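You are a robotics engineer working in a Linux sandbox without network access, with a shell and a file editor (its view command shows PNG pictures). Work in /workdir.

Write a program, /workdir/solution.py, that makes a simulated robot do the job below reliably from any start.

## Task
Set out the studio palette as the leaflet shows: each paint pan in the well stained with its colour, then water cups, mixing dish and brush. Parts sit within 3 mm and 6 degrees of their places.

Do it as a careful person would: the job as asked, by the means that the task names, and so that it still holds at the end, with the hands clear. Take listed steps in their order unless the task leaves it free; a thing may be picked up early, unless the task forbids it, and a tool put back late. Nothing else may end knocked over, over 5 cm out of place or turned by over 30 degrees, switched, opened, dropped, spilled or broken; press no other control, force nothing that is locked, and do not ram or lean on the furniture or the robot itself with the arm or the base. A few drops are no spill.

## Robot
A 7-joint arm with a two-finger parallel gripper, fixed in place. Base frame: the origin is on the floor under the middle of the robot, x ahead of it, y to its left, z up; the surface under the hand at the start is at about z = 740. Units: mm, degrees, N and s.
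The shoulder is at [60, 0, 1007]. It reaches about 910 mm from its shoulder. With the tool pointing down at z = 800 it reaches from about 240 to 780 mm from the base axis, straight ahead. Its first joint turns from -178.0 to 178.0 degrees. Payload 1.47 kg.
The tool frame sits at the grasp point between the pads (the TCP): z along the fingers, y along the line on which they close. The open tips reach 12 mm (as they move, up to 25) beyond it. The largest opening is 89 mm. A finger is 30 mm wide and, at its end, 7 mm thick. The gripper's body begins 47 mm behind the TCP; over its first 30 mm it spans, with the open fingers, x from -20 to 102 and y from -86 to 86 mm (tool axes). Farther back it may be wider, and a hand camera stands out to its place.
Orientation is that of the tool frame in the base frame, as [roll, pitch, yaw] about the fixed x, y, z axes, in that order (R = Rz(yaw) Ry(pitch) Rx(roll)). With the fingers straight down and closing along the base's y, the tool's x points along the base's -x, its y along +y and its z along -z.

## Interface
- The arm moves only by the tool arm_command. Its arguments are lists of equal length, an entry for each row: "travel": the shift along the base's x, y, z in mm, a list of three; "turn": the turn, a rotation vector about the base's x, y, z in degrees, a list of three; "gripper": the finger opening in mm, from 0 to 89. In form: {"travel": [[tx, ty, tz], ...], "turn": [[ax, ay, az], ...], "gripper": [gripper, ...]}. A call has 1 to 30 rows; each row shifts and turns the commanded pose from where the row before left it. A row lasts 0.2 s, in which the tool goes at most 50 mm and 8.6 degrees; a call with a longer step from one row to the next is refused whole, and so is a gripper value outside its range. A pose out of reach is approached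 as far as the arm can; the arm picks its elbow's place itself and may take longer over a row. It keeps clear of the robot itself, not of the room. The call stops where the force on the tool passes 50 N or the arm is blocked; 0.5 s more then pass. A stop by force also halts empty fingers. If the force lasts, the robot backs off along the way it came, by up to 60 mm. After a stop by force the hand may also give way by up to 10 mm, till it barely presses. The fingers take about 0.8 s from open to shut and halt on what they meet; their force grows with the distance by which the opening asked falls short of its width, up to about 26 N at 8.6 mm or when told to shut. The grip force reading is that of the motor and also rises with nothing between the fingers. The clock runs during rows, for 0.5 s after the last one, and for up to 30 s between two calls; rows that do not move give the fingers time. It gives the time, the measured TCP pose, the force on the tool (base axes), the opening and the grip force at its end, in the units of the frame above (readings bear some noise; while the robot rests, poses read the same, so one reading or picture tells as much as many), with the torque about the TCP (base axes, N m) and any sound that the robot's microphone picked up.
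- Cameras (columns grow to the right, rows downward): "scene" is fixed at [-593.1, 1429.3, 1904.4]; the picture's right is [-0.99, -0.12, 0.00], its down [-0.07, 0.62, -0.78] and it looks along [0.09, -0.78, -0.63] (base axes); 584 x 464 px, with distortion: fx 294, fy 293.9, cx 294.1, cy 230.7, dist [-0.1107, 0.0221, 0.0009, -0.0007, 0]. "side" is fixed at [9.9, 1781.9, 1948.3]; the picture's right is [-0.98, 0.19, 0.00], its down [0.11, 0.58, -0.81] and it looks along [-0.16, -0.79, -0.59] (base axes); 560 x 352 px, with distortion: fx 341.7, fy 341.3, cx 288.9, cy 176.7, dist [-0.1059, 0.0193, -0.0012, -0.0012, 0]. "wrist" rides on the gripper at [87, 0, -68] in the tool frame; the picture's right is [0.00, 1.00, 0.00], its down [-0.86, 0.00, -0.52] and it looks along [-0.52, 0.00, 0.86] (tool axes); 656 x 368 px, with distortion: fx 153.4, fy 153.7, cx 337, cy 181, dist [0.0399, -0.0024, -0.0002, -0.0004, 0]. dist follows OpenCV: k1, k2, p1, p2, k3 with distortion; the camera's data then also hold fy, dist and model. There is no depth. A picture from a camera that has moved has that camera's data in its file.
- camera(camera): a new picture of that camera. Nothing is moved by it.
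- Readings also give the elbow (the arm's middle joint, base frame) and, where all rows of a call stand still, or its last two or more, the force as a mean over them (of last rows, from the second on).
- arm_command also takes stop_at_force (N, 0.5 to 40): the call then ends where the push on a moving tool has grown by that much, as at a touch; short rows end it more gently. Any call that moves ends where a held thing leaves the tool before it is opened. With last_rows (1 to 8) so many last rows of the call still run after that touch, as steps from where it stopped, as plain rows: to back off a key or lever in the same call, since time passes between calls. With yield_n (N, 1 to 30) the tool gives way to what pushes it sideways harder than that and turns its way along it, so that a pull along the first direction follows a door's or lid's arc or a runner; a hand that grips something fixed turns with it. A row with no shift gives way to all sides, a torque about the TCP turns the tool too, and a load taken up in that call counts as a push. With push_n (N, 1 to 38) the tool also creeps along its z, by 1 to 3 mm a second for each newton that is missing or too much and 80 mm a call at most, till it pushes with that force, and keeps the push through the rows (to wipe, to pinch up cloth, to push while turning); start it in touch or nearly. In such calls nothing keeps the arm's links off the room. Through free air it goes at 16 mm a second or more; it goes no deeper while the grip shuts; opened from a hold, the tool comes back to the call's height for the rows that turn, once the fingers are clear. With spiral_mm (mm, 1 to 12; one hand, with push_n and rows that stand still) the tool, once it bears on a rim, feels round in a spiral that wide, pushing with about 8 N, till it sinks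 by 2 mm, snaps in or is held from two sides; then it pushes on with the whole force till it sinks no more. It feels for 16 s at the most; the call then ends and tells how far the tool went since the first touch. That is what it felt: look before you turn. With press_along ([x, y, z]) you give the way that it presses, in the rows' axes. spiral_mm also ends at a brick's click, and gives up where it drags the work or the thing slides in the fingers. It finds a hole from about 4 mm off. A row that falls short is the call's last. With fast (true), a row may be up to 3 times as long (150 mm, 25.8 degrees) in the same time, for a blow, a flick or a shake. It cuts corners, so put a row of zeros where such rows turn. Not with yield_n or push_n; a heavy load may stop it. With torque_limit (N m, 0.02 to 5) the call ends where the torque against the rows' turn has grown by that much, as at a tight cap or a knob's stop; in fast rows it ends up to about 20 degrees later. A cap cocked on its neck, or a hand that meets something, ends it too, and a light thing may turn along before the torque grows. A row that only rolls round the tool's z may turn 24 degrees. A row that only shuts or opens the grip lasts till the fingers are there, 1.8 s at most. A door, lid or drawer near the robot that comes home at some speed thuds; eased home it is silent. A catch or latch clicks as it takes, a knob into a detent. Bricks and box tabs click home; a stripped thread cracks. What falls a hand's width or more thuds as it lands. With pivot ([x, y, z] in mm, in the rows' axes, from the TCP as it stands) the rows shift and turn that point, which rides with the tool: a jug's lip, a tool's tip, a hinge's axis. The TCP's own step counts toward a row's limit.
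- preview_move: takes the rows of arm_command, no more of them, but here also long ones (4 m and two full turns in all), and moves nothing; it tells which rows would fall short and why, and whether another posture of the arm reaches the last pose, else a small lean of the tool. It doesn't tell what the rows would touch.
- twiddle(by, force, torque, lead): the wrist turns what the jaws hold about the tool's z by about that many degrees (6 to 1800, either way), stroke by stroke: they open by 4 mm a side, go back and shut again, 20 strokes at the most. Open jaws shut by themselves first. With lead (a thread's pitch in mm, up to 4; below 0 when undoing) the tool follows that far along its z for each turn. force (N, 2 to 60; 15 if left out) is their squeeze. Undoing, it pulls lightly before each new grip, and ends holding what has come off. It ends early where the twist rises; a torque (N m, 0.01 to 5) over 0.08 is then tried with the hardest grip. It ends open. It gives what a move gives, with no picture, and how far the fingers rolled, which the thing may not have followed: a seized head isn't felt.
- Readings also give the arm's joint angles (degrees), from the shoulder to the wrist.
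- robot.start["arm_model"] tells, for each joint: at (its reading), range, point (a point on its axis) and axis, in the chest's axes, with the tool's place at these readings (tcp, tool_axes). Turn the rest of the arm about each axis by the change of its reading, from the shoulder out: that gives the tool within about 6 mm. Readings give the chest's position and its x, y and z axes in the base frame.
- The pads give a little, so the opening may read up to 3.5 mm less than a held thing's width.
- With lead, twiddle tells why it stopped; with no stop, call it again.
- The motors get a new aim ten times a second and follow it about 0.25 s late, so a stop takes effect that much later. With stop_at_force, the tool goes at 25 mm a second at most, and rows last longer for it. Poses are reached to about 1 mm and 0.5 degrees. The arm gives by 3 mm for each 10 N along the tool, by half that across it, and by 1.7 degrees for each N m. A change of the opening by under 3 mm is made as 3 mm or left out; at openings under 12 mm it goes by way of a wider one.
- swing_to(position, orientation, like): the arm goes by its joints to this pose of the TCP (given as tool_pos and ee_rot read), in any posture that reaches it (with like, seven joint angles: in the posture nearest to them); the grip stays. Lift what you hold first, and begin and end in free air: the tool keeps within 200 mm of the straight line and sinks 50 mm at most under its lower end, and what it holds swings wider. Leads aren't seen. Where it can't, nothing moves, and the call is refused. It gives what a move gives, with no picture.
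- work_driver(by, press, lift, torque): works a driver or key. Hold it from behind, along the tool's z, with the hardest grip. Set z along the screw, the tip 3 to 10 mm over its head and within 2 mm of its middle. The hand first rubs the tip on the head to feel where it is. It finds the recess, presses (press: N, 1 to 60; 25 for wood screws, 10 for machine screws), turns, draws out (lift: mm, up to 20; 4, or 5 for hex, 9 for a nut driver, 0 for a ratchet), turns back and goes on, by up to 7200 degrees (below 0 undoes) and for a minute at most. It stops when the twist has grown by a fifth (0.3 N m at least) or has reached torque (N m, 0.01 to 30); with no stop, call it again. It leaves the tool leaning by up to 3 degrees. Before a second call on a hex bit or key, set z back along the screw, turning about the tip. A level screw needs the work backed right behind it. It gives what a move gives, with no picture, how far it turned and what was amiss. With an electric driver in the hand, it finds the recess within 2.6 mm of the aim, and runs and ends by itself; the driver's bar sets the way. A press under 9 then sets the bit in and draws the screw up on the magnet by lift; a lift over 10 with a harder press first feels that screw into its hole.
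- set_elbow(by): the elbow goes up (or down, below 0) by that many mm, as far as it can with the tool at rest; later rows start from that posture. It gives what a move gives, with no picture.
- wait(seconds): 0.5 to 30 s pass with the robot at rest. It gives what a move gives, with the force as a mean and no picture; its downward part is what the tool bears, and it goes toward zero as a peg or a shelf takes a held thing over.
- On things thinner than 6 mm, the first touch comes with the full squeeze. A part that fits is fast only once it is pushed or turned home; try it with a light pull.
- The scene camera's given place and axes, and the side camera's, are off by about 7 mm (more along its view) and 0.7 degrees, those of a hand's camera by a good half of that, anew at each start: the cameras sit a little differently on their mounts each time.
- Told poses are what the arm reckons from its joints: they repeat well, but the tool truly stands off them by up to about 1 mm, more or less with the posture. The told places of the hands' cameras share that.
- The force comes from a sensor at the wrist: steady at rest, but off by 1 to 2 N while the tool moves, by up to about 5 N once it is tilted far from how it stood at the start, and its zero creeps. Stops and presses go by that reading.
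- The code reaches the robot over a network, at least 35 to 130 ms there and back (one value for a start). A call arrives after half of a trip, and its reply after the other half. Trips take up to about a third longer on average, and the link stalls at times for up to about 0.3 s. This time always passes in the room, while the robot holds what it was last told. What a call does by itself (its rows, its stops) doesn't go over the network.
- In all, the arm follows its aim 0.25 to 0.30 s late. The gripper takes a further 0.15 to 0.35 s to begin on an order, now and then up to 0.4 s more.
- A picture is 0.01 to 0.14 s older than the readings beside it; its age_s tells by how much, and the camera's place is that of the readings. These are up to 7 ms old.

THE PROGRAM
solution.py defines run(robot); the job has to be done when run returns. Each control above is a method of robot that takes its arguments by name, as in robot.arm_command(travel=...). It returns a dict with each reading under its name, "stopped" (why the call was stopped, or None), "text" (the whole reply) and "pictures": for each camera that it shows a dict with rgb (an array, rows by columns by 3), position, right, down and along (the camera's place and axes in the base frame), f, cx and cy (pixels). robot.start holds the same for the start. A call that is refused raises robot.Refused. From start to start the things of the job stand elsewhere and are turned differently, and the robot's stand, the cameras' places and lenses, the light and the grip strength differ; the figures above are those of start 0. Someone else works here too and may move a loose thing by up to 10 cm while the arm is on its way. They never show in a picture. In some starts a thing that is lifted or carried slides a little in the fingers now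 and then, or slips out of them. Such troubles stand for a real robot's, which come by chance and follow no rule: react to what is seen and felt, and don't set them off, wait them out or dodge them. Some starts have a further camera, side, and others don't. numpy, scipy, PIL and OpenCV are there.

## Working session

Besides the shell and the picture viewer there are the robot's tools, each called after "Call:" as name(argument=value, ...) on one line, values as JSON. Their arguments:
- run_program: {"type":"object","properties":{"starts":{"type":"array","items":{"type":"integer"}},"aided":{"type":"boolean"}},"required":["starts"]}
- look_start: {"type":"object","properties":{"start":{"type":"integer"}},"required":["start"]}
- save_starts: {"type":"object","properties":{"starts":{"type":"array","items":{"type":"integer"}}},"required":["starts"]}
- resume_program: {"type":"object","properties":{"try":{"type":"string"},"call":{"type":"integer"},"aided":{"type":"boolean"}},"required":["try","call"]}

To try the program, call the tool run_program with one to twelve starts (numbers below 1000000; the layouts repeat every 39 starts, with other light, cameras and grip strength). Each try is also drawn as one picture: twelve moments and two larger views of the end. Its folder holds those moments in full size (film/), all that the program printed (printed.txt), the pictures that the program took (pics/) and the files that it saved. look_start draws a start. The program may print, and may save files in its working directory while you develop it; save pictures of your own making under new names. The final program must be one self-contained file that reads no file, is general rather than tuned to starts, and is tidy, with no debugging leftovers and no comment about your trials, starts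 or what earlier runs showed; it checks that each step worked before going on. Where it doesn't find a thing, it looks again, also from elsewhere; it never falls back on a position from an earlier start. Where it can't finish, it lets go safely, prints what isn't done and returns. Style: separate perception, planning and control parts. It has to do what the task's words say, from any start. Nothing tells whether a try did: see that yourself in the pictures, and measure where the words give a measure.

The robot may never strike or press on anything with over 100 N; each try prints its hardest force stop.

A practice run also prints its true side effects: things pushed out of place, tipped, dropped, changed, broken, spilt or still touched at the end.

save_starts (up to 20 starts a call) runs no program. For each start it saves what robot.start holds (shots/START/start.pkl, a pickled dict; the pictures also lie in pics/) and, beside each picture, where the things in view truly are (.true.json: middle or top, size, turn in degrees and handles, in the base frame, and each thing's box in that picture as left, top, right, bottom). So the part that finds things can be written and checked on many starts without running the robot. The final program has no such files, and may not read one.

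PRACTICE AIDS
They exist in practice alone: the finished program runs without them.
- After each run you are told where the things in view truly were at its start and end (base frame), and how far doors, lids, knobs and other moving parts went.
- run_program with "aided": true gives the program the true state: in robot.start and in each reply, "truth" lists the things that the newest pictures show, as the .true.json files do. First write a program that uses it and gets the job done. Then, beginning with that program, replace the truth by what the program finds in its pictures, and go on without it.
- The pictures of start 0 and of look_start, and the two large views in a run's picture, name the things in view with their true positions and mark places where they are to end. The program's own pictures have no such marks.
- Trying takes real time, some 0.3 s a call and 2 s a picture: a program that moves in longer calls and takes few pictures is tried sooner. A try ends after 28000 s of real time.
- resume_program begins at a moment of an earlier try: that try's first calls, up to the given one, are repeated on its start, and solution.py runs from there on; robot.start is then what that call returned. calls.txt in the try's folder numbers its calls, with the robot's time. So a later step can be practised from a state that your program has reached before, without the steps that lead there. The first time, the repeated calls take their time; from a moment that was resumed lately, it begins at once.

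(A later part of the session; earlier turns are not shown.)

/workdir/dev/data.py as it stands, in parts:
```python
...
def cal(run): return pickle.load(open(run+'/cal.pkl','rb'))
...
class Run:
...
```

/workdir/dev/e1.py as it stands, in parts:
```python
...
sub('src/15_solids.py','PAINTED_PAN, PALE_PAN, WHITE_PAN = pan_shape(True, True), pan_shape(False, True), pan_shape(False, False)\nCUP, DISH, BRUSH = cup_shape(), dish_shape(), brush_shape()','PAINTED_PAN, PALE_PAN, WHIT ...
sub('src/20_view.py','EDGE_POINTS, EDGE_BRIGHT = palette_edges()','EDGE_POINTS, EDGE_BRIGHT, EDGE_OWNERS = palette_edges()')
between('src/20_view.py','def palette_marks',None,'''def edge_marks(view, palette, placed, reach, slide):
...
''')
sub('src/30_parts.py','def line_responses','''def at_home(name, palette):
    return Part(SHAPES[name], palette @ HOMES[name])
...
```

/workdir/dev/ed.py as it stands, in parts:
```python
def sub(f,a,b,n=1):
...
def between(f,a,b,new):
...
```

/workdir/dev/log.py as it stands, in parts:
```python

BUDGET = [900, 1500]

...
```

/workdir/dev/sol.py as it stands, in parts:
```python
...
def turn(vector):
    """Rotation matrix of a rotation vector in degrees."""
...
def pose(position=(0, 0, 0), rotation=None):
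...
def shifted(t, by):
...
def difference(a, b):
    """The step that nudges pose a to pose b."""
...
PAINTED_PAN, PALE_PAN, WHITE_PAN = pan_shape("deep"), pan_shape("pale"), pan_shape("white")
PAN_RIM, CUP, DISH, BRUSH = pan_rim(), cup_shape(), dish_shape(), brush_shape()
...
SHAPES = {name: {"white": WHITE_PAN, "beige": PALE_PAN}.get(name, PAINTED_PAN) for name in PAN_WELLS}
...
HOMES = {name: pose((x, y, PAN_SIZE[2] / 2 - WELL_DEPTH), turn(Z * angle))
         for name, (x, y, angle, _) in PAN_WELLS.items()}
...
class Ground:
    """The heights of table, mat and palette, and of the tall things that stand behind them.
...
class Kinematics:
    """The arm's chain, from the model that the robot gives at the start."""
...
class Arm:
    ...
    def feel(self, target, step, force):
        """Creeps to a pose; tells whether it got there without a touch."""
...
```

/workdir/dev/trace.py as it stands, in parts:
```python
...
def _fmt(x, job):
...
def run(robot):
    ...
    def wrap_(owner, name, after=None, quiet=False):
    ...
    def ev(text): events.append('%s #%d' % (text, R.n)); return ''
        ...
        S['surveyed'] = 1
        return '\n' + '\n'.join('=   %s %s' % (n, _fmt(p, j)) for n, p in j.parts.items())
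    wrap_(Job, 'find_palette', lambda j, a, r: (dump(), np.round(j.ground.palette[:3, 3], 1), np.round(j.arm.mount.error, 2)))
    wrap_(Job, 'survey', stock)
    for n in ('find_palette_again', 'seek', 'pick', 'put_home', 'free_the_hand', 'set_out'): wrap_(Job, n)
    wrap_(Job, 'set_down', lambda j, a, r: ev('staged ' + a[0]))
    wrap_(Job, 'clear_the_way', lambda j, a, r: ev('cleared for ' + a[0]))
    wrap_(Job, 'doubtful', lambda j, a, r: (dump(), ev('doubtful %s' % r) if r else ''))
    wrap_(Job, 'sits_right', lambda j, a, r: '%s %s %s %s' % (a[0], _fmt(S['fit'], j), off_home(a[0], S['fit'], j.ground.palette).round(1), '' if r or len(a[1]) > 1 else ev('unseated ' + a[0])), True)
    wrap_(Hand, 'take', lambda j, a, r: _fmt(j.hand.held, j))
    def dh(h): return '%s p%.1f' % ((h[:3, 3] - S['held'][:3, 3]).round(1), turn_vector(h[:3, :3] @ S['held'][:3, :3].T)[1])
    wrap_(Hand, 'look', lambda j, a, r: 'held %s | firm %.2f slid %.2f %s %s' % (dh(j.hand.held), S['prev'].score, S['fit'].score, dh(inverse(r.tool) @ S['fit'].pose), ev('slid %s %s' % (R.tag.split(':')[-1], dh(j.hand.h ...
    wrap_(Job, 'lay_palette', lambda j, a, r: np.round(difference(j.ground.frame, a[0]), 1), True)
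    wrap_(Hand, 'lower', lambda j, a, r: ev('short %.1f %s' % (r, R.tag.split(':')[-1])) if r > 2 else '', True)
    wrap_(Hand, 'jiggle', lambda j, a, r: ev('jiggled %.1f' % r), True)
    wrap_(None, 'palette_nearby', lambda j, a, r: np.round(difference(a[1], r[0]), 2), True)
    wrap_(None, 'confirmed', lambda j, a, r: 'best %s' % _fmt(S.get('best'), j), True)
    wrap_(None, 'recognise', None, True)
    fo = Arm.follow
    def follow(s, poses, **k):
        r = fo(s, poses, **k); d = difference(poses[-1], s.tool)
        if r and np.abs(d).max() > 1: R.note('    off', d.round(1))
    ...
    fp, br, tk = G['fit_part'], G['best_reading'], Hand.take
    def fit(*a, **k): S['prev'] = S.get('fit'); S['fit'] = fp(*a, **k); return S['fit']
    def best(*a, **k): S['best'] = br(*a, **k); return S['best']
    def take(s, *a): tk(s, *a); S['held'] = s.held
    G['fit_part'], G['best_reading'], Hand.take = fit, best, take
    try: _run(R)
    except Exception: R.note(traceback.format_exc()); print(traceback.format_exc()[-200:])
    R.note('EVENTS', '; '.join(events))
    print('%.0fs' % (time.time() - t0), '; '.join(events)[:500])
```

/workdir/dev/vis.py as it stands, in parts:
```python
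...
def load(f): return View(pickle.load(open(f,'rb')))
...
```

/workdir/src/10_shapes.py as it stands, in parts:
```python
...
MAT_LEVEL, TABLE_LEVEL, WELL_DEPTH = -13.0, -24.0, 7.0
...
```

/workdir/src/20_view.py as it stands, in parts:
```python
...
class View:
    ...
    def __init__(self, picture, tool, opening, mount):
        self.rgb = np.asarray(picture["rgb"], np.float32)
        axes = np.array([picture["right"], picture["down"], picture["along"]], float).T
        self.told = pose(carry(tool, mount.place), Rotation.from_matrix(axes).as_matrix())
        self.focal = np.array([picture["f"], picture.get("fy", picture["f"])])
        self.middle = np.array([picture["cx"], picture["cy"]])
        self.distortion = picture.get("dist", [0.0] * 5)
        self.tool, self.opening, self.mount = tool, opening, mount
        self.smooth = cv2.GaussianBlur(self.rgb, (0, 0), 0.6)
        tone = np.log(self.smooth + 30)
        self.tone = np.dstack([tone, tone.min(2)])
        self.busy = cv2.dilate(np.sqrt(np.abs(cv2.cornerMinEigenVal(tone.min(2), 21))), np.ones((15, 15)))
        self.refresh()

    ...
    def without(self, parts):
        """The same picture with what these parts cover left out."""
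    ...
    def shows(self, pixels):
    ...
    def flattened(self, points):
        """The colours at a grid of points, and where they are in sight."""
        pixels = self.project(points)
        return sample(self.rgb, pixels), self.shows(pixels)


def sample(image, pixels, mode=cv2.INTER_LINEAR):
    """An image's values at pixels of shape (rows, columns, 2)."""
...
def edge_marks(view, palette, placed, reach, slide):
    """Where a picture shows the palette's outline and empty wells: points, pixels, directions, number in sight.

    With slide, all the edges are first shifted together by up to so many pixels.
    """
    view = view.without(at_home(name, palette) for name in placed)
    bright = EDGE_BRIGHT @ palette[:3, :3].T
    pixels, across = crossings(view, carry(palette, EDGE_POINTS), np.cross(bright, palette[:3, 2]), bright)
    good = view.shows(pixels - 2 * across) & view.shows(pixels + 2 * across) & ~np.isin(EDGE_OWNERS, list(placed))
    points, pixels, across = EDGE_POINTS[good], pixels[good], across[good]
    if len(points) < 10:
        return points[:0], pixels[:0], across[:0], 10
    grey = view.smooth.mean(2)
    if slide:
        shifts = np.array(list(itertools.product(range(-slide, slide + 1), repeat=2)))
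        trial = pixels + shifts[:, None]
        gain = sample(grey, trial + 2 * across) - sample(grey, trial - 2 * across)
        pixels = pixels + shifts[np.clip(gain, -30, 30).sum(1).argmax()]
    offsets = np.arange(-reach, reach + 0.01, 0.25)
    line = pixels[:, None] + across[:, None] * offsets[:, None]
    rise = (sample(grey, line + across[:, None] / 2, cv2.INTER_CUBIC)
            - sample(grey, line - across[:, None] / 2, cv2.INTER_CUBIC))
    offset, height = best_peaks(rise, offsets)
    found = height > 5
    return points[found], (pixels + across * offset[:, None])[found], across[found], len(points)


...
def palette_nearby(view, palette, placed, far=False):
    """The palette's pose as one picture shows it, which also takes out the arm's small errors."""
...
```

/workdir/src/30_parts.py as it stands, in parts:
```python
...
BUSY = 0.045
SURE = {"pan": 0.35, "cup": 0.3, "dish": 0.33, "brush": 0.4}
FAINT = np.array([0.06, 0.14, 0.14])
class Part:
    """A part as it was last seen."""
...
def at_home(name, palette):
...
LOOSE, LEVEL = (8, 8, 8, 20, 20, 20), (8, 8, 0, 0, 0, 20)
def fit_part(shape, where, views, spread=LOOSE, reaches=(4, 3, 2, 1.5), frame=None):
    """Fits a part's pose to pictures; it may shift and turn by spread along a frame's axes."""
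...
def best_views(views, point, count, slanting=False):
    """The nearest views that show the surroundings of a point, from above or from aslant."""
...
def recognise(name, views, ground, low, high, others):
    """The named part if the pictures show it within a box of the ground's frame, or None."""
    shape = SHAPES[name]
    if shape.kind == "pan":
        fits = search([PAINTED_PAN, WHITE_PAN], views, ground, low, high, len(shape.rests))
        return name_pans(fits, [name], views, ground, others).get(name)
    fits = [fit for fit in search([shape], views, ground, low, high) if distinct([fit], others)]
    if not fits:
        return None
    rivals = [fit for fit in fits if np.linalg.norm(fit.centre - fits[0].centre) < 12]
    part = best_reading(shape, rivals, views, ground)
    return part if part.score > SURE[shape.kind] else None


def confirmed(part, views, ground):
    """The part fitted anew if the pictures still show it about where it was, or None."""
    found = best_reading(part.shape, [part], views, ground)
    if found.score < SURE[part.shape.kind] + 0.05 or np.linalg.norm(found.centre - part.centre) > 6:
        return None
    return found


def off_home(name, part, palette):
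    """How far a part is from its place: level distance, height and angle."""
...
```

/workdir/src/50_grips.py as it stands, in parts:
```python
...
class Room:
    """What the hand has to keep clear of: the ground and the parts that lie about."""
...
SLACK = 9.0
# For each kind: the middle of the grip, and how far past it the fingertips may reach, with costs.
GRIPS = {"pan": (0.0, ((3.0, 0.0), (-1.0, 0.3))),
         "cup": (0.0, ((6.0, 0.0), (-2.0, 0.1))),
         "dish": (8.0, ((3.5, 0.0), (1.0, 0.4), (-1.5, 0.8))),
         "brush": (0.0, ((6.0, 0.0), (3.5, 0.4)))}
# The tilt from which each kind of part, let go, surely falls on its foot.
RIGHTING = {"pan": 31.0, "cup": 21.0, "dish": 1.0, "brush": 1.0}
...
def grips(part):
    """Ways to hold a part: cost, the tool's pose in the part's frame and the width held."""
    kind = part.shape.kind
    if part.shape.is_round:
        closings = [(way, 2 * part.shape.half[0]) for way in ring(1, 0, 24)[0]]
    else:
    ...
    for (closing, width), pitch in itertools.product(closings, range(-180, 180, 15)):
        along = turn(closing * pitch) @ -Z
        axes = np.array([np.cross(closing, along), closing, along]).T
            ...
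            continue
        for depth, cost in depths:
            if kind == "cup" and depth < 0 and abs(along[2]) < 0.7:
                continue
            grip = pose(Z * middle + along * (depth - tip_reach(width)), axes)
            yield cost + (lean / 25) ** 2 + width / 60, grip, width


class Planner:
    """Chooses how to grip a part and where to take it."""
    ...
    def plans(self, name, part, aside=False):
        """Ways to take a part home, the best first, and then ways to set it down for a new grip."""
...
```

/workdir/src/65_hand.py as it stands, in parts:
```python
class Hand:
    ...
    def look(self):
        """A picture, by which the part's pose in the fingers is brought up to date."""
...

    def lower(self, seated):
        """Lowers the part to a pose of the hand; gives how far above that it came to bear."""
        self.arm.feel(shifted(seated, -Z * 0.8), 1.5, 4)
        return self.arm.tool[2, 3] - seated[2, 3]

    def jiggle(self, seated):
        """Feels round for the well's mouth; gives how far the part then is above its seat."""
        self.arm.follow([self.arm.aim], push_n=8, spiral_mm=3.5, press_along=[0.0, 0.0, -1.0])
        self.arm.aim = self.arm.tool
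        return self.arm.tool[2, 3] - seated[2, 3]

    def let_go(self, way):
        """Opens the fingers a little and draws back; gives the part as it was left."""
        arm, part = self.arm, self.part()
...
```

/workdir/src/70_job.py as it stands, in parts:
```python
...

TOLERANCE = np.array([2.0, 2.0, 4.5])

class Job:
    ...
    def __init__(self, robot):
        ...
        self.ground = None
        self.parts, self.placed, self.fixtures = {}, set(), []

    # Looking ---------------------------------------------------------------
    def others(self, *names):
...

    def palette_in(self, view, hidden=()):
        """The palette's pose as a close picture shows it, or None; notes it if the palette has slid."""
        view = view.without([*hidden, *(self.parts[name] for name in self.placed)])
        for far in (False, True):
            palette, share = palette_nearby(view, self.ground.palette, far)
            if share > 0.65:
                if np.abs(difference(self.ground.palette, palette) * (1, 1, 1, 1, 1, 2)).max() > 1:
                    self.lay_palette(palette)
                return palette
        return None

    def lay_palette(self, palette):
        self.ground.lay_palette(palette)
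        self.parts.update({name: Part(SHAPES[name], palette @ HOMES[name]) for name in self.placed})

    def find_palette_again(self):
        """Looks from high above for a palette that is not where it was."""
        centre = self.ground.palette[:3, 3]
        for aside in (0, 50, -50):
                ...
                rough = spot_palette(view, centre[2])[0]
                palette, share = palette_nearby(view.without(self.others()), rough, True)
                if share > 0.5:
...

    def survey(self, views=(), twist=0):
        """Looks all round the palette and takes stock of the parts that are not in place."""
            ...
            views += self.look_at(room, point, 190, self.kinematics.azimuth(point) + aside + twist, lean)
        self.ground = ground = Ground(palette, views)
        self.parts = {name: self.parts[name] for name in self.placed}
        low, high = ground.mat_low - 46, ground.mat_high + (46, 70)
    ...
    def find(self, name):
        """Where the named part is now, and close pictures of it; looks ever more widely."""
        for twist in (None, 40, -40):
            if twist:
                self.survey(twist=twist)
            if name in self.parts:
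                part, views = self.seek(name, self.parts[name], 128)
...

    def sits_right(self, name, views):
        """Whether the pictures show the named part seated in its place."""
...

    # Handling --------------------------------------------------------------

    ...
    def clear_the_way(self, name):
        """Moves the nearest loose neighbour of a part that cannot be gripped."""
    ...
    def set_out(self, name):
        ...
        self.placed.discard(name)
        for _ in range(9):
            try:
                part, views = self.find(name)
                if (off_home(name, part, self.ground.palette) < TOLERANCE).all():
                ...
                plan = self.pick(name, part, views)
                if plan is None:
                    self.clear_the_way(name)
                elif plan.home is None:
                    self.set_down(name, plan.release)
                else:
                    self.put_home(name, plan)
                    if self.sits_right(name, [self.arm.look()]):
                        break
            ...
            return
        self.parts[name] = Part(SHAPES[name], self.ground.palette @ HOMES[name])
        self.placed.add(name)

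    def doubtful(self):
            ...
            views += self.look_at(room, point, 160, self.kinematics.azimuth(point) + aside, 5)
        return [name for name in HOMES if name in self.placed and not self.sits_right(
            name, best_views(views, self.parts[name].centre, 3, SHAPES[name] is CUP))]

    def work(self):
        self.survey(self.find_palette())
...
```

```bash
cd /workdir/dev && export OMP_NUM_THREADS=1 && cat > e2.py <<'E'
from ed import *
f='src/20_view.py'
sub(f,'self.rgb = np.asarray(picture["rgb"], np.float32)','self.rgb = np.ascontiguousarray(picture["rgb"], np.uint8)')
sub(f,'''        self.smooth = cv2.GaussianBlur(self.rgb, (0, 0), 0.6)
        tone = np.log(self.smooth + 30)
''','''        smooth = cv2.GaussianBlur(self.rgb.astype(np.float32), (0, 0), 0.6)
        self.grey, tone = smooth.mean(2), np.log(smooth + 30)
''')
sub(f,'return sample(self.rgb, pixels), self.shows(pixels)','return sample(self.rgb, pixels).astype(np.float32), self.shows(pixels)')
sub(f,'    grey = view.smooth.mean(2)\n','')
sub(f,'sample(grey,','sample(view.grey,',0)
f='src/30_parts.py'
sub(f,'SURE = {"pan": 0.35, "cup": 0.3, "dish": 0.33, "brush": 0.4}','SURE = {PAINTED_PAN: 0.35, PALE_PAN: 0.24, WHITE_PAN: 0.3, CUP: 0.3, DISH: 0.33, BRUSH: 0.4}')
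sub(f,'SURE[shape.kind]','SURE[shape]')
sub(f,'SURE[part.shape.kind]','SURE[part.shape]')
f='src/50_grips.py'
between(f,'# For each kind: the middle','# The tilt from','''# For each kind: the middle of the grip, and how far past it the fingertips may reach, with costs.
GRIPS = {"pan": (0.0, ((3.0, 0.0), (-1.0, 0.3), (-5.0, 0.7))),
         "cup": (0.0, ((6.0, 0.0), (-2.0, 0.1))),
         "dish": (8.0, ((3.5, 0.0), (1.0, 0.4), (-1.5, 0.8))),
         "brush": (0.0, ((6.0, 0.0), (3.5, 0.4)))}
''')
sub(f,'along = turn(closing * pitch) @ -Z','along = turn(closing * pitch) @ (X if closing[2] else -Z)')
sub(f,'''            if kind == "cup" and depth < 0 and abs(along[2]) < 0.7:
                continue
''','''            overlap = (part.shape.half / np.maximum(np.abs(along), 0.01)).min() + depth - middle
            if overlap < 6.9 and kind == "pan" or depth < 0 and abs(along[2]) < 0.7 and kind == "cup":
                continue
''')
f='src/65_hand.py'
between(f,'    def lower','    def jiggle','''    def lower(self, seated):
        """Lowers the part to a pose of the hand; gives how far above that it came to bear.

        A part that stops with its bevel in the well's mouth is pushed on gently.
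        """
        for step, force in ((1.5, 4), (0.8, 9)):
            self.arm.feel(shifted(seated, -Z * 0.8), step, force)
            short = self.arm.tool[2, 3] - seated[2, 3]
            if not 2.2 < short < WELL_DEPTH - 1:
                break
        return short

''')
f='src/70_job.py'
between(f,'    def palette_in','    def find_palette_again','''    def palette_in(self, view, hidden=()):
        """The palette's pose as a close picture shows it, or None; notes it if the palette has slid."""
        view = view.without(hidden)
        palette, share = palette_nearby(view, self.ground.palette, self.placed)
        if share < 0.65:
            rival = palette_nearby(view, self.ground.palette, self.placed, far=True)
            palette, share = rival if rival[1] > share + 0.1 else (palette, share)
        if share < 0.5:
            return None
        if np.abs(difference(self.ground.palette, palette) * (1, 1, 1, 1, 1, 2)).max() > 1:
            self.lay_palette(palette)
        return palette

    def lay_palette(self, palette):
        self.ground.lay_palette(palette)
        self.parts.update({name: at_home(name, palette) for name in self.placed})

''')
sub(f,'palette_nearby(view.without(self.others()), rough, True)','palette_nearby(view, rough, self.placed, far=True)')
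between(f,'    def sits_right','    # Handling','''    def sits_right(self, name, views, palette):
        """Whether the pictures show the named part seated in its place."""
        shape, home = SHAPES[name], palette @ HOMES[name]
        views = [view.without(self.others(name)) for view in views] if shape is DISH else views
        part = fit_part(shape, home, views, LEVEL)
        if len(views) > 1:
            askew = fit_part(shape, home, views)
            part = askew if askew.score > 1.25 * part.score else part
        return part.score > 0.75 * SURE[shape] and (off_home(name, part, palette) < TOLERANCE).all()

    def was_seated(self, name):
        """Looks at a part that has just been let go in its place."""
        view = self.arm.look()
        palette = self.palette_in(view, [self.parts[name]])
        return palette is not None and self.sits_right(name, [view], palette)

''')
sub(f,'if self.sits_right(name, [self.arm.look()]):','if self.was_seated(name):')
sub(f,'self.parts[name] = Part(SHAPES[name], self.ground.palette @ HOMES[name])\n        self.placed','self.parts[name] = at_home(name, self.ground.palette)\n        self.placed')
between(f,'        return [name for name in HOMES if name in self.placed and','    def work','''        if not any(self.palette_in(view) is not None for view in views):
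            self.find_palette_again()
        return [name for name in HOMES if name in self.placed and not self.sits_right(
            name, best_views(views, self.parts[name].centre, 3, SHAPES[name] is CUP), self.ground.palette)]

''')
sub(f,'TOLERANCE = np.array([2.0, 2.0, 4.5])','TOLERANCE = np.array([2.0, 2.5, 5.0])\nATTEMPTS, SURVEYS = 10, 8')
sub(f,'self.parts, self.placed, self.fixtures = {}, set(), []','self.parts, self.placed, self.fixtures = {}, set(), []\n        self.surveys = 0')
sub(f,'''            if twist:
                self.survey(twist=twist)
''','''            if twist and self.surveys < SURVEYS:
                self.survey(twist=twist)
            elif twist:
                break
''')
sub(f,'''        self.ground = ground = Ground(palette, views)
''','''        self.surveys += 1
        self.ground = ground = Ground(palette, views)
''')
sub(f,'''        for _ in range(9):
            try:
                part, views = self.find(name)''','''        hemmed_in = 0
        for _ in range(ATTEMPTS):
            try:
                part, views = self.find(name)''')
sub(f,'''                if plan is None:
                    self.clear_the_way(name)''','''                if plan is None:
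                    hemmed_in += 1
                    if hemmed_in > 3:
                        return
                    self.clear_the_way(name)''')
sub('dev/trace.py',"wrap_(Job, 'sits_right', lambda j, a, r: '%s %s %s %s' % (a[0], _fmt(S['fit'], j), off_home(a[0], S['fit'], j.ground.palette).round(1), '' if r or len(a[1]) > 1 else ev('unseated ' + a[0])), True)",
"wrap_(Job, 'sits_right', lambda j, a, r: '%s %s %s' % (a[0], _fmt([S['prev'], S['fit']][len(a[1]) < 2:], j), off_home(a[0], S['fit'], a[2]).round(1)), True)\n    wrap_(Job, 'was_seated', lambda j, a, r: '' if r else ev('unseated ' + a[0]), True)")
sub('dev/trace.py',"'' if r > 2","''",0) if False else None
sub('dev/trace.py',"if r > 2 else ''","if r > 2.2 else ''")
sub('dev/trace.py',".max() > 1.5 else ''), True)",".max() > 4 else ''), True)")
sub('dev/trace.py',"print('%.0fs' % (time.time() - t0), '; '.join(events)[:500])","print('%.0fs #%d' % (time.time() - t0, R.n), '; '.join(e for e in events if not e.startswith('staged'))[:400])")
sub('dev/log.py','BUDGET = [900, 1500]','BUDGET = [1100, 3300]')
E
python3 e2.py && ./build.sh log.py trace.py && cat > t31.py <<'E'
from data import *
R=Run('013_start15'); G=R.G
st=pickle.load(open(glob.glob('/workdir/shots/*/start.pkl')[0],'rb'))
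K=Kinematics(st)
p=Part(PAINTED_PAN,R.cal['parts']['yellow'])
room=Room(G,[]); PL=Planner(K,room); t=time.time()
for q in PL.plans('yellow',p): print(round(q.cost,2),q.width,q.grip[:3,2].round(2),(p.pose@q.grip)[:3,2].round(2),q.release[:3,2].round(2),q.home is not None,round(time.time()-t,1))
E
python3 t31.py; grep -n "white" ../runs/013_start1/log.txt | grep -v shot | cut -c1-200 | head -20
```

```text
1.33 16.0 [ 0.97 -0.26  0.  ] [ 0.14  0.22 -0.97] [ 0.16  0.2  -0.97] False 0.4
1.72 38.0 [0.97 0.   0.26] [-0.22  0.14 -0.97] [-0.2   0.16 -0.97] False 0.4
2.11 38.0 [0.97 0.   0.26] [-0.22  0.14 -0.97] [-0.2   0.16 -0.97] False 0.4
2.29 16.0 [ 0.97 -0.26  0.  ] [ 0.14  0.22 -0.97] [ 0.16  0.2  -0.97] False 0.4
92:=   white <pan [276.5, 197.9, -8.4] tilt 78 yaw 126 s0.57>
373:> set_out [white] #278 537s
374:>> seek [white <pan [276.5, 197.9, -8.4] tilt 78 yaw 126 s0.57> 128] #278 537s
384:>> pick [white <pan [277.2, 195.7, -11.0] tilt 90 yaw 108 s0.47> [V V V]] #287 547s
386:>> clear_the_way [white] #287 547s
388:>> free_the_hand [white] #287 547s
390:>> seek [white <pan [277.2, 195.7, -11.0] tilt 90 yaw 108 s0.47> 128] #287 547s
400:>> pick [white <pan [277.7, 195.0, -8.4] tilt 98 yaw -82 s0.54> [V V V]] #296 559s
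411:>> set_down [white [559.7, 48.8, 789.1]] #303 571s
418:>> seek [white <pan [290.0, -105.1, 1.4] tilt 98 yaw -96 s0.00> 128] #309 581s
428:>> pick [white <pan [290.1, -103.7, 0.0] tilt 90 yaw 91 s0.44> [V V V]] #318 594s
438:>> set_down [white [547.7, 54.4, 781.5]] #325 601s
445:>> seek [white <pan [289.8, -104.7, -5.0] tilt 0 yaw 51 s0.00> 128] #331 613s
452:>> pick [white <pan [288.2, -106.8, -5.0] tilt 0 yaw 52 s0.56> [V V]] #337 618s
463:>> put_home [white <plan 1.0 w38 tz[0.0, 0.0, -1.0] home>] #344 625s
478:<< sits_right True white <pan [-122.1, 23.2, 1.0] tilt 0 yaw 90 s0.26> [0.2 0.  0.5] 
564:=   white <pan [-122.0, 23.0, 1.0] tilt 0 yaw 90 s0.00>
665:=   white <pan [-122.0, 23.0, 1.0] tilt 0 yaw 90 s0.00>
1010:<< sits_right True white <pan [-121.3, 22.8, 1.5] tilt 2 yaw 90 s0.47> [1.  0.5 2.1] 
1107:=   white <pan [-122.0, 23.0, 1.0] tilt 0 yaw 90 s0.00>
```

```bash
cd /workdir && (nohup sh -c 'for i in $(seq 1 400); do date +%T; free -m | sed -n 2p; ps -eo rss,pcpu,comm --sort=-rss | head -4 | tail -3 | tr "\n" ";"; echo; sleep 30; done' > /tmp/mon.txt 2>&1 &) ; rm -rf runs/00[2-9]*/pics runs/01[0-2]*/pics
```

```text
(no output)
```

Call:
run_program(starts=[2,3,6,8,9,16,22,37], aided=true)

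```text
start 2: the program ran to its end; ended at 844 s after 709 calls; force stops 0; side effects: none; picture: runs/014_start2/film.png
truly, at the start (base frame, mm): green paint pan middle [496.0, 194.0, 759.0], turned -24.0 degrees; teal paint pan middle [462.0, 156.0, 759.0], turned -140.0 degrees; blue paint pan middle [585.0, 141.0, 753.0], turned 144.0 degrees; black paint pan middle [216.0, 694.0, 759.0], turned 20.0 degrees; grey paint pan middle [484.0, 256.0, 759.0], turned -48.0 degrees; brown paint pan middle [110.0, 298.0, 753.0], turned 42.0 degrees; purple paint pan middle [280.0, 622.0, 759.0], turned 106.0 degrees; pink paint pan middle [42.0, 391.0, 756.0], turned 153.0 degrees; red paint pan middle [395.0, 238.0, 759.0], turned 77.0 degrees; orange paint pan middle [366.0, 161.0, 759.0], turned 79.0 degrees; gold paint pan middle [602.0, 199.0, 759.0], turned -1.0 degrees; yellow paint pan middle [44.0, 611.0, 759.0], turned -4.0 degrees; beige paint pan middle [66.0, 556.0, 759.0], turned -54.0 degrees; white paint pan middle [604.0, 362.0, 754.0], turned 30.0 degrees; mixing dish middle [145.0, 633.0, 766.0], turned -41.0 degrees; small water cup middle [641.0, 248.0, 768.0], turned 100.0 degrees
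truly, at the end (base frame, mm): green paint pan middle [279.0, 522.0, 765.0], turned -45.0 degrees; teal paint pan middle [312.0, 490.0, 765.0], turned 136.0 degrees; blue paint pan middle [345.0, 457.0, 765.0], turned -45.0 degrees; black paint pan middle [377.0, 426.0, 765.0], turned 135.0 degrees; grey paint pan middle [409.0, 392.0, 765.0], turned 135.0 degrees; brown paint pan middle [396.0, 337.0, 765.0], turned 45.0 degrees; purple paint pan middle [363.0, 304.0, 765.0], turned -135.0 degrees; pink paint pan middle [307.0, 290.0, 765.0], turned 135.0 degrees; red paint pan middle [276.0, 323.0, 765.0], turned 135.0 degrees; orange paint pan middle [243.0, 356.0, 765.0], turned 135.0 degrees; gold paint pan middle [210.0, 389.0, 765.0], turned -45.0 degrees; yellow paint pan middle [178.0, 421.0, 765.0], turned -45.0 degrees; beige paint pan middle [191.0, 477.0, 765.0], turned -134.0 degrees; white paint pan middle [224.0, 509.0, 765.0], turned 45.0 degrees; mixing dish middle [273.0, 428.0, 772.0], turned -45.0 degrees; small water cup middle [356.0, 379.0, 774.0], turned 131.0 degrees
The palette is set out.
1171s #709 survey missing ['mixing dish'] #89; set_down:blue the place is out of reach #160; set_down:blue the place is out of reach #171; set_down:blue the place is out of reach #180; set_down:blue the place is out of reach #189; survey missing [] #633; doubtful ['blue'] #701

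start 3: the program ran to its end; ended at 832 s after 698 calls; force stops 0; side effects: none; picture: runs/014_start3/film.png
truly, at the start (base frame, mm): green paint pan middle [564.0, 233.0, 759.0], turned 66.0 degrees; teal paint pan middle [461.0, 126.0, 759.0], turned -52.0 degrees; blue paint pan middle [515.0, 103.0, 759.0], turned -76.0 degrees; black paint pan middle [156.0, 495.0, 759.0], turned -159.0 degrees; grey paint pan middle [590.0, 92.0, 754.0], turned -19.0 degrees; brown paint pan middle [108.0, 448.0, 759.0], turned 36.0 degrees; purple paint pan middle [262.0, 265.0, 759.0], turned -100.0 degrees; pink paint pan middle [67.0, 531.0, 759.0], turned 64.0 degrees; red paint pan middle [650.0, 358.0, 759.0], turned -163.0 degrees; orange paint pan middle [297.0, 185.0, 753.0], turned 44.0 degrees; gold paint pan middle [624.0, 166.0, 759.0], turned 10.0 degrees; yellow paint pan middle [91.0, 636.0, 759.0], turned -136.0 degrees; beige paint pan middle [136.0, 556.0, 759.0], turned -54.0 degrees; white paint pan middle [523.0, 276.0, 759.0], turned -36.0 degrees; mixing dish middle [180.0, 660.0, 766.0], turned 150.0 degrees; small water cup middle [708.0, 208.0, 763.0], turned -147.0 degrees
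truly, at the end (base frame, mm): green paint pan middle [350.0, 522.0, 765.0], turned -45.0 degrees; teal paint pan middle [383.0, 489.0, 765.0], turned -45.0 degrees; blue paint pan middle [415.0, 458.0, 765.0], turned 135.0 degrees; black paint pan middle [448.0, 425.0, 765.0], turned -45.0 degrees; grey paint pan middle [480.0, 392.0, 765.0], turned 135.0 degrees; brown paint pan middle [466.0, 336.0, 765.0], turned 45.0 degrees; purple paint pan middle [435.0, 304.0, 765.0], turned 45.0 degrees; pink paint pan middle [379.0, 290.0, 765.0], turned -45.0 degrees; red paint pan middle [346.0, 323.0, 765.0], turned 135.0 degrees; orange paint pan middle [314.0, 356.0, 765.0], turned -45.0 degrees; gold paint pan middle [280.0, 388.0, 765.0], turned -45.0 degrees; yellow paint pan middle [248.0, 421.0, 765.0], turned 135.0 degrees; beige paint pan middle [261.0, 476.0, 765.0], turned -135.0 degrees; white paint pan middle [294.0, 509.0, 765.0], turned 45.0 degrees; mixing dish middle [343.0, 428.0, 772.0], turned 135.0 degrees; small water cup middle [392.0, 344.0, 774.0], turned -28.0 degrees
The palette is set out.
1169s #698 set_down:orange the place is out of reach #392; set_down:orange the place is out of reach #401; set_down:orange the place is out of reach #410; set_down:orange the place is out of reach #419; put_home:second cup the arm was stopped on its way #544; take:second cup the part is not in the fingers #584; doubtful ['brush'] #690

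start 6: the program ran to its end; ended at 962 s after 762 calls; force stops 0; side effects: none; picture: runs/014_start6/film.png
truly, at the start (base frame, mm): green paint pan middle [627.0, 117.0, 748.0], turned 128.0 degrees; teal paint pan middle [666.0, 163.0, 754.0], turned 74.0 degrees; blue paint pan middle [569.0, 100.0, 759.0], turned -97.0 degrees; black paint pan middle [146.0, 406.0, 753.0], turned -7.0 degrees; grey paint pan middle [592.0, 237.0, 759.0], turned 153.0 degrees; brown paint pan middle [16.0, 539.0, 753.0], turned 42.0 degrees; purple paint pan middle [354.0, 682.0, 759.0], turned -113.0 degrees; pink paint pan middle [304.0, 751.0, 759.0], turned -113.0 degrees; red paint pan middle [537.0, 286.0, 759.0], turned -83.0 degrees; orange paint pan middle [437.0, 219.0, 759.0], turned 153.0 degrees; gold paint pan middle [675.0, 299.0, 759.0], turned 36.0 degrees; yellow paint pan middle [116.0, 653.0, 759.0], turned 179.0 degrees; beige paint pan middle [172.0, 592.0, 759.0], turned -54.0 degrees; white paint pan middle [634.0, 439.0, 759.0], turned 124.0 degrees; mixing dish middle [251.0, 668.0, 766.0], turned -41.0 degrees; small water cup middle [361.0, 240.0, 768.0], turned -90.0 degrees
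truly, at the end (base frame, mm): green paint pan middle [385.0, 558.0, 765.0], turned 135.0 degrees; teal paint pan middle [418.0, 526.0, 765.0], turned -45.0 degrees; blue paint pan middle [451.0, 493.0, 765.0], turned -45.0 degrees; black paint pan middle [483.0, 461.0, 765.0], turned 135.0 degrees; grey paint pan middle [516.0, 428.0, 765.0], turned -45.0 degrees; brown paint pan middle [502.0, 373.0, 765.0], turned -135.0 degrees; purple paint pan middle [470.0, 340.0, 765.0], turned -135.0 degrees; pink paint pan middle [414.0, 327.0, 765.0], turned -45.0 degrees; red paint pan middle [382.0, 358.0, 765.0], turned -45.0 degrees; orange paint pan middle [349.0, 392.0, 765.0], turned -45.0 degrees; gold paint pan middle [317.0, 424.0, 765.0], turned 135.0 degrees; yellow paint pan middle [284.0, 456.0, 765.0], turned 135.0 degrees; beige paint pan middle [297.0, 513.0, 765.0], turned -135.0 degrees; white paint pan middle [330.0, 544.0, 765.0], turned 45.0 degrees; mixing dish middle [378.0, 464.0, 772.0], turned -45.0 degrees; small water cup middle [462.0, 414.0, 774.0], turned -15.0 degrees
The palette is set out.
1307s #762 set_down:black the place is out of reach #142; set_down:black the place is out of reach #151; set_down:black the place is out of reach #160; set_down:black the place is out of reach #169; take:blue the part is not in the fingers #211

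start 8: the program ran to its end; ended at 820 s after 683 calls; force stops 0; side effects: none; picture: runs/014_start8/film.png
truly, at the start (base frame, mm): green paint pan middle [558.0, 279.0, 759.0], turned -135.0 degrees; teal paint pan middle [451.0, 216.0, 759.0], turned 50.0 degrees; blue paint pan middle [583.0, 221.0, 753.0], turned -21.0 degrees; black paint pan middle [93.0, 530.0, 759.0], turned -53.0 degrees; grey paint pan middle [482.0, 293.0, 759.0], turned 64.0 degrees; brown paint pan middle [249.0, 796.0, 759.0], turned -103.0 degrees; purple paint pan middle [145.0, 619.0, 759.0], turned -41.0 degrees; pink paint pan middle [-18.0, 619.0, 759.0], turned -135.0 degrees; red paint pan middle [272.0, 320.0, 759.0], turned 86.0 degrees; orange paint pan middle [371.0, 230.0, 759.0], turned 100.0 degrees; gold paint pan middle [664.0, 293.0, 748.0], turned -49.0 degrees; yellow paint pan middle [60.0, 764.0, 759.0], turned 67.0 degrees; beige paint pan middle [101.0, 663.0, 759.0], turned -54.0 degrees; white paint pan middle [614.0, 483.0, 755.0], turned 10.0 degrees; mixing dish middle [180.0, 739.0, 766.0], turned -41.0 degrees; small water cup middle [648.0, 425.0, 768.0], turned -153.0 degrees
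truly, at the end (base frame, mm): green paint pan middle [315.0, 628.0, 765.0], turned 135.0 degrees; teal paint pan middle [347.0, 596.0, 765.0], turned -45.0 degrees; blue paint pan middle [380.0, 563.0, 765.0], turned 135.0 degrees; black paint pan middle [413.0, 531.0, 765.0], turned -45.0 degrees; grey paint pan middle [444.0, 498.0, 765.0], turned 135.0 degrees; brown paint pan middle [431.0, 443.0, 765.0], turned -135.0 degrees; purple paint pan middle [399.0, 410.0, 765.0], turned 45.0 degrees; pink paint pan middle [343.0, 397.0, 765.0], turned 135.0 degrees; red paint pan middle [311.0, 429.0, 765.0], turned 135.0 degrees; orange paint pan middle [278.0, 462.0, 765.0], turned 135.0 degrees; gold paint pan middle [245.0, 494.0, 765.0], turned -45.0 degrees; yellow paint pan middle [213.0, 526.0, 765.0], turned -45.0 degrees; beige paint pan middle [226.0, 582.0, 765.0], turned -135.0 degrees; white paint pan middle [259.0, 615.0, 765.0], turned 45.0 degrees; mixing dish middle [307.0, 533.0, 772.0], turned -45.0 degrees; small water cup middle [357.0, 450.0, 774.0], turned -137.0 degrees
The palette is set out.
1111s #683 set_down:gold the arm was stopped on its way #412; doubtful ['gold'] #577; doubtful ['gold'] #617; doubtful ['brush'] #657; slid brush [-0.7  0.2  4. ] p0.0 #673; slid brush [-0.6  0.2  4.1] p0.0 #675

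start 9: the program ran to its end; ended at 868 s after 736 calls; force stops 0; side effects: none; picture: runs/014_start9/film.png
truly, at the start (base frame, mm): green paint pan middle [621.0, 81.0, 759.0], turned -149.0 degrees; teal paint pan middle [567.0, 31.0, 759.0], turned 120.0 degrees; blue paint pan middle [612.0, 205.0, 759.0], turned 53.0 degrees; black paint pan middle [340.0, 566.0, 759.0], turned 16.0 degrees; grey paint pan middle [500.0, 70.0, 759.0], turned -76.0 degrees; brown paint pan middle [215.0, 246.0, 759.0], turned 155.0 degrees; purple paint pan middle [146.0, 407.0, 759.0], turned 160.0 degrees; red paint pan middle [333.0, 80.0, 753.0], turned 36.0 degrees; orange paint pan middle [255.0, 200.0, 759.0], turned 113.0 degrees; gold paint pan middle [541.0, 145.0, 759.0], turned 114.0 degrees; yellow paint pan middle [88.0, 550.0, 759.0], turned -40.0 degrees; beige paint pan middle [161.0, 499.0, 759.0], turned 122.0 degrees; white paint pan middle [751.0, 220.0, 748.0], turned -130.0 degrees; mixing dish middle [216.0, 562.0, 766.0], turned -41.0 degrees; small water cup middle [552.0, 232.0, 768.0], turned -138.0 degrees; small water cup middle [731.0, 127.0, 759.0], turned 42.0 degrees
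truly, at the end (base frame, mm): green paint pan middle [350.0, 452.0, 765.0], turned 135.0 degrees; teal paint pan middle [383.0, 420.0, 765.0], turned 135.0 degrees; blue paint pan middle [416.0, 387.0, 765.0], turned 135.0 degrees; black paint pan middle [447.0, 355.0, 765.0], turned 135.0 degrees; grey paint pan middle [480.0, 321.0, 765.0], turned -45.0 degrees; brown paint pan middle [467.0, 266.0, 765.0], turned -135.0 degrees; purple paint pan middle [434.0, 234.0, 765.0], turned -135.0 degrees; pink paint pan middle [379.0, 219.0, 765.0], turned -45.0 degrees; red paint pan middle [346.0, 252.0, 765.0], turned -45.0 degrees; orange paint pan middle [313.0, 284.0, 765.0], turned 135.0 degrees; gold paint pan middle [281.0, 317.0, 765.0], turned 135.0 degrees; yellow paint pan middle [249.0, 350.0, 765.0], turned -45.0 degrees; beige paint pan middle [262.0, 406.0, 765.0], turned 45.0 degrees; white paint pan middle [295.0, 438.0, 765.0], turned -135.0 degrees; mixing dish middle [343.0, 357.0, 772.0], turned -45.0 degrees; small water cup middle [427.0, 308.0, 774.0], turned -49.0 degrees
The palette is set out.
1259s #736 short 2.5 blue #156; survey missing [] #482; set_down:second cup the place is out of reach #590; set_down:second cup the place is out of reach #599; set_down:second cup the place is out of reach #608; set_down:second cup the place is out of reach #617

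start 16: the program ran to its end; ended at 1606 s after 1100 calls; force stops 0; side effects: none; picture: runs/014_start16/film.png
truly, at the start (base frame, mm): green paint pan middle [690.0, 148.0, 759.0], turned 93.0 degrees; teal paint pan middle [525.0, 141.0, 759.0], turned -89.0 degrees; blue paint pan middle [608.0, 79.0, 759.0], turned -135.0 degrees; black paint pan middle [188.0, 488.0, 759.0], turned 110.0 degrees; grey paint pan middle [540.0, 47.0, 759.0], turned -46.0 degrees; brown paint pan middle [154.0, 383.0, 759.0], turned 17.0 degrees; purple paint pan middle [320.0, 201.0, 759.0], turned -6.0 degrees; pink paint pan middle [17.0, 525.0, 755.0], turned 45.0 degrees; red paint pan middle [614.0, 387.0, 759.0], turned -166.0 degrees; orange paint pan middle [592.0, 299.0, 759.0], turned 50.0 degrees; gold paint pan middle [605.0, 223.0, 759.0], turned 91.0 degrees; yellow paint pan middle [126.0, 661.0, 753.0], turned 137.0 degrees; beige paint pan middle [149.0, 552.0, 759.0], turned 58.0 degrees; white paint pan middle [670.0, 260.0, 759.0], turned -30.0 degrees; mixing dish middle [251.0, 598.0, 766.0], turned -41.0 degrees; small water cup middle [694.0, 376.0, 759.0], turned 133.0 degrees
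truly, at the end (base frame, mm): green paint pan middle [380.0, 483.0, 765.0], turned 135.0 degrees; teal paint pan middle [413.0, 451.0, 765.0], turned 135.0 degrees; blue paint pan middle [445.0, 419.0, 765.0], turned -45.0 degrees; black paint pan middle [477.0, 385.0, 765.0], turned 135.0 degrees; grey paint pan middle [510.0, 354.0, 765.0], turned 135.0 degrees; brown paint pan middle [419.0, 340.0, 783.0], turned 9.0 degrees; purple paint pan middle [464.0, 265.0, 765.0], turned 45.0 degrees; pink paint pan middle [408.0, 251.0, 765.0], turned -45.0 degrees; red paint pan middle [376.0, 284.0, 765.0], turned 135.0 degrees; orange paint pan middle [343.0, 316.0, 765.0], turned 135.0 degrees; gold paint pan middle [312.0, 349.0, 765.0], turned 135.0 degrees; yellow paint pan middle [279.0, 381.0, 765.0], turned 135.0 degrees; beige paint pan middle [292.0, 437.0, 765.0], turned 45.0 degrees; white paint pan middle [324.0, 469.0, 765.0], turned 45.0 degrees; mixing dish middle [251.0, 598.0, 766.0], turned -41.0 degrees; small water cup middle [694.0, 376.0, 759.0], turned 133.0 degrees
s.n > BUDGET[0] or time.time() - s.t0 > BUDGET[1]: raise RuntimeError('dev budget')
                                                          ^^^^^^^^^^^^^^^^^^^^^^^^^^^^^^^^
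RuntimeError: dev budget

2443s #1101 survey missing ['blue', 'green', 'second cup'] #131; survey missing ['grey', 'blue', 'green', 'second cup'] #267; survey missing [] #327; short 3.4 black #368; short 3.3 black #373; jiggled 2.5 #374; unseated white #473; put_home:brown the arm was stopped on its way #538; survey missing [] #625; survey missing [] #722; survey missing [] #993; survey missing [] #1089

start 22: the program ran to its end; ended at 835 s after 671 calls; force stops 0; side effects: none; picture: runs/014_start22/film.png
truly, at the start (base frame, mm): green paint pan middle [427.0, -455.0, 754.0], turned 46.0 degrees; teal paint pan middle [374.0, -320.0, 759.0], turned 123.0 degrees; blue paint pan middle [436.0, -391.0, 759.0], turned 10.0 degrees; black paint pan middle [286.0, 1.0, 759.0], turned 168.0 degrees; grey paint pan middle [315.0, -399.0, 759.0], turned -91.0 degrees; brown paint pan middle [317.0, 120.0, 759.0], turned -26.0 degrees; purple paint pan middle [416.0, 175.0, 759.0], turned 81.0 degrees; pink paint pan middle [271.0, 257.0, 759.0], turned 135.0 degrees; red paint pan middle [252.0, -439.0, 753.0], turned 7.0 degrees; orange paint pan middle [636.0, -301.0, 748.0], turned -2.0 degrees; gold paint pan middle [527.0, -362.0, 759.0], turned -170.0 degrees; yellow paint pan middle [412.0, 224.0, 759.0], turned 111.0 degrees; beige paint pan middle [471.0, 308.0, 756.0], turned 55.0 degrees; white paint pan middle [639.0, -242.0, 753.0], turned 3.0 degrees; mixing dish middle [500.0, 195.0, 766.0], turned -86.0 degrees; small water cup middle [541.0, -432.0, 768.0], turned 97.0 degrees
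truly, at the end (base frame, mm): green paint pan middle [517.0, 22.0, 765.0], turned 90.0 degrees; teal paint pan middle [517.0, -24.0, 765.0], turned 90.0 degrees; blue paint pan middle [517.0, -70.0, 765.0], turned -90.0 degrees; black paint pan middle [517.0, -117.0, 765.0], turned -90.0 degrees; grey paint pan middle [517.0, -162.0, 765.0], turned -90.0 degrees; brown paint pan middle [468.0, -192.0, 765.0], turned 0.0 degrees; purple paint pan middle [422.0, -192.0, 765.0], turned 0.0 degrees; pink paint pan middle [373.0, -162.0, 765.0], turned 90.0 degrees; red paint pan middle [373.0, -116.0, 765.0], turned 90.0 degrees; orange paint pan middle [373.0, -70.0, 765.0], turned 90.0 degrees; gold paint pan middle [373.0, -24.0, 765.0], turned -91.0 degrees; yellow paint pan middle [373.0, 22.0, 765.0], turned 90.0 degrees; beige paint pan middle [422.0, 52.0, 765.0], turned 0.0 degrees; white paint pan middle [468.0, 51.0, 765.0], turned 0.0 degrees; mixing dish middle [446.0, -40.0, 772.0], turned -90.0 degrees; small water cup middle [470.0, -133.0, 774.0], turned -158.0 degrees
The palette is set out.
1137s #671 take:teal the part is not in the fingers #182; doubtful ['brown'] #507; short 2.6 second cup #554; doubtful ['first cup'] #570; doubtful ['blue', 'second cup'] #611; doubtful ['brush'] #663

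start 37: the program ran to its end; ended at 936 s after 749 calls; force stops 0; side effects: none; picture: runs/014_start37/film.png
truly, at the start (base frame, mm): green paint pan middle [619.0, 171.0, 759.0], turned 131.0 degrees; teal paint pan middle [777.0, 187.0, 759.0], turned -164.0 degrees; blue paint pan middle [682.0, 221.0, 759.0], turned -68.0 degrees; black paint pan middle [196.0, 414.0, 759.0], turned -89.0 degrees; grey paint pan middle [748.0, 127.0, 759.0], turned 40.0 degrees; brown paint pan middle [284.0, 316.0, 759.0], turned -149.0 degrees; purple paint pan middle [261.0, 672.0, 759.0], turned 71.0 degrees; pink paint pan middle [92.0, 527.0, 756.0], turned -159.0 degrees; red paint pan middle [658.0, 390.0, 759.0], turned 23.0 degrees; orange paint pan middle [510.0, 49.0, 753.0], turned 48.0 degrees; gold paint pan middle [558.0, 114.0, 759.0], turned -101.0 degrees; yellow paint pan middle [152.0, 612.0, 748.0], turned 22.0 degrees; beige paint pan middle [199.0, 643.0, 754.0], turned 171.0 degrees; white paint pan middle [368.0, 223.0, 759.0], turned 21.0 degrees; mixing dish middle [322.0, 598.0, 766.0], turned -41.0 degrees; small water cup middle [742.0, 362.0, 763.0], turned 83.0 degrees
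truly, at the end (base frame, mm): green paint pan middle [456.0, 487.0, 765.0], turned 135.0 degrees; teal paint pan middle [489.0, 454.0, 765.0], turned 135.0 degrees; blue paint pan middle [521.0, 422.0, 765.0], turned -45.0 degrees; black paint pan middle [554.0, 390.0, 765.0], turned -45.0 degrees; grey paint pan middle [587.0, 357.0, 765.0], turned 135.0 degrees; brown paint pan middle [573.0, 301.0, 765.0], turned -135.0 degrees; purple paint pan middle [541.0, 269.0, 765.0], turned 45.0 degrees; pink paint pan middle [485.0, 255.0, 765.0], turned 135.0 degrees; red paint pan middle [452.0, 287.0, 765.0], turned -44.0 degrees; orange paint pan middle [420.0, 320.0, 765.0], turned -45.0 degrees; gold paint pan middle [387.0, 353.0, 765.0], turned -45.0 degrees; yellow paint pan middle [355.0, 385.0, 765.0], turned -45.0 degrees; beige paint pan middle [368.0, 441.0, 765.0], turned 45.0 degrees; white paint pan middle [400.0, 474.0, 765.0], turned 45.0 degrees; mixing dish middle [450.0, 392.0, 772.0], turned -45.0 degrees; small water cup middle [533.0, 343.0, 774.0], turned 134.0 degrees
The palette is set out.
1278s #749 put_home:grey the arm was stopped on its way #102; set_down:orange the place is out of reach #472; set_down:orange the place is out of reach #481; set_down:orange the place is out of reach #490; set_down:orange the place is out of reach #499; doubtful ['beige'] #588; doubtful ['beige'] #672
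```

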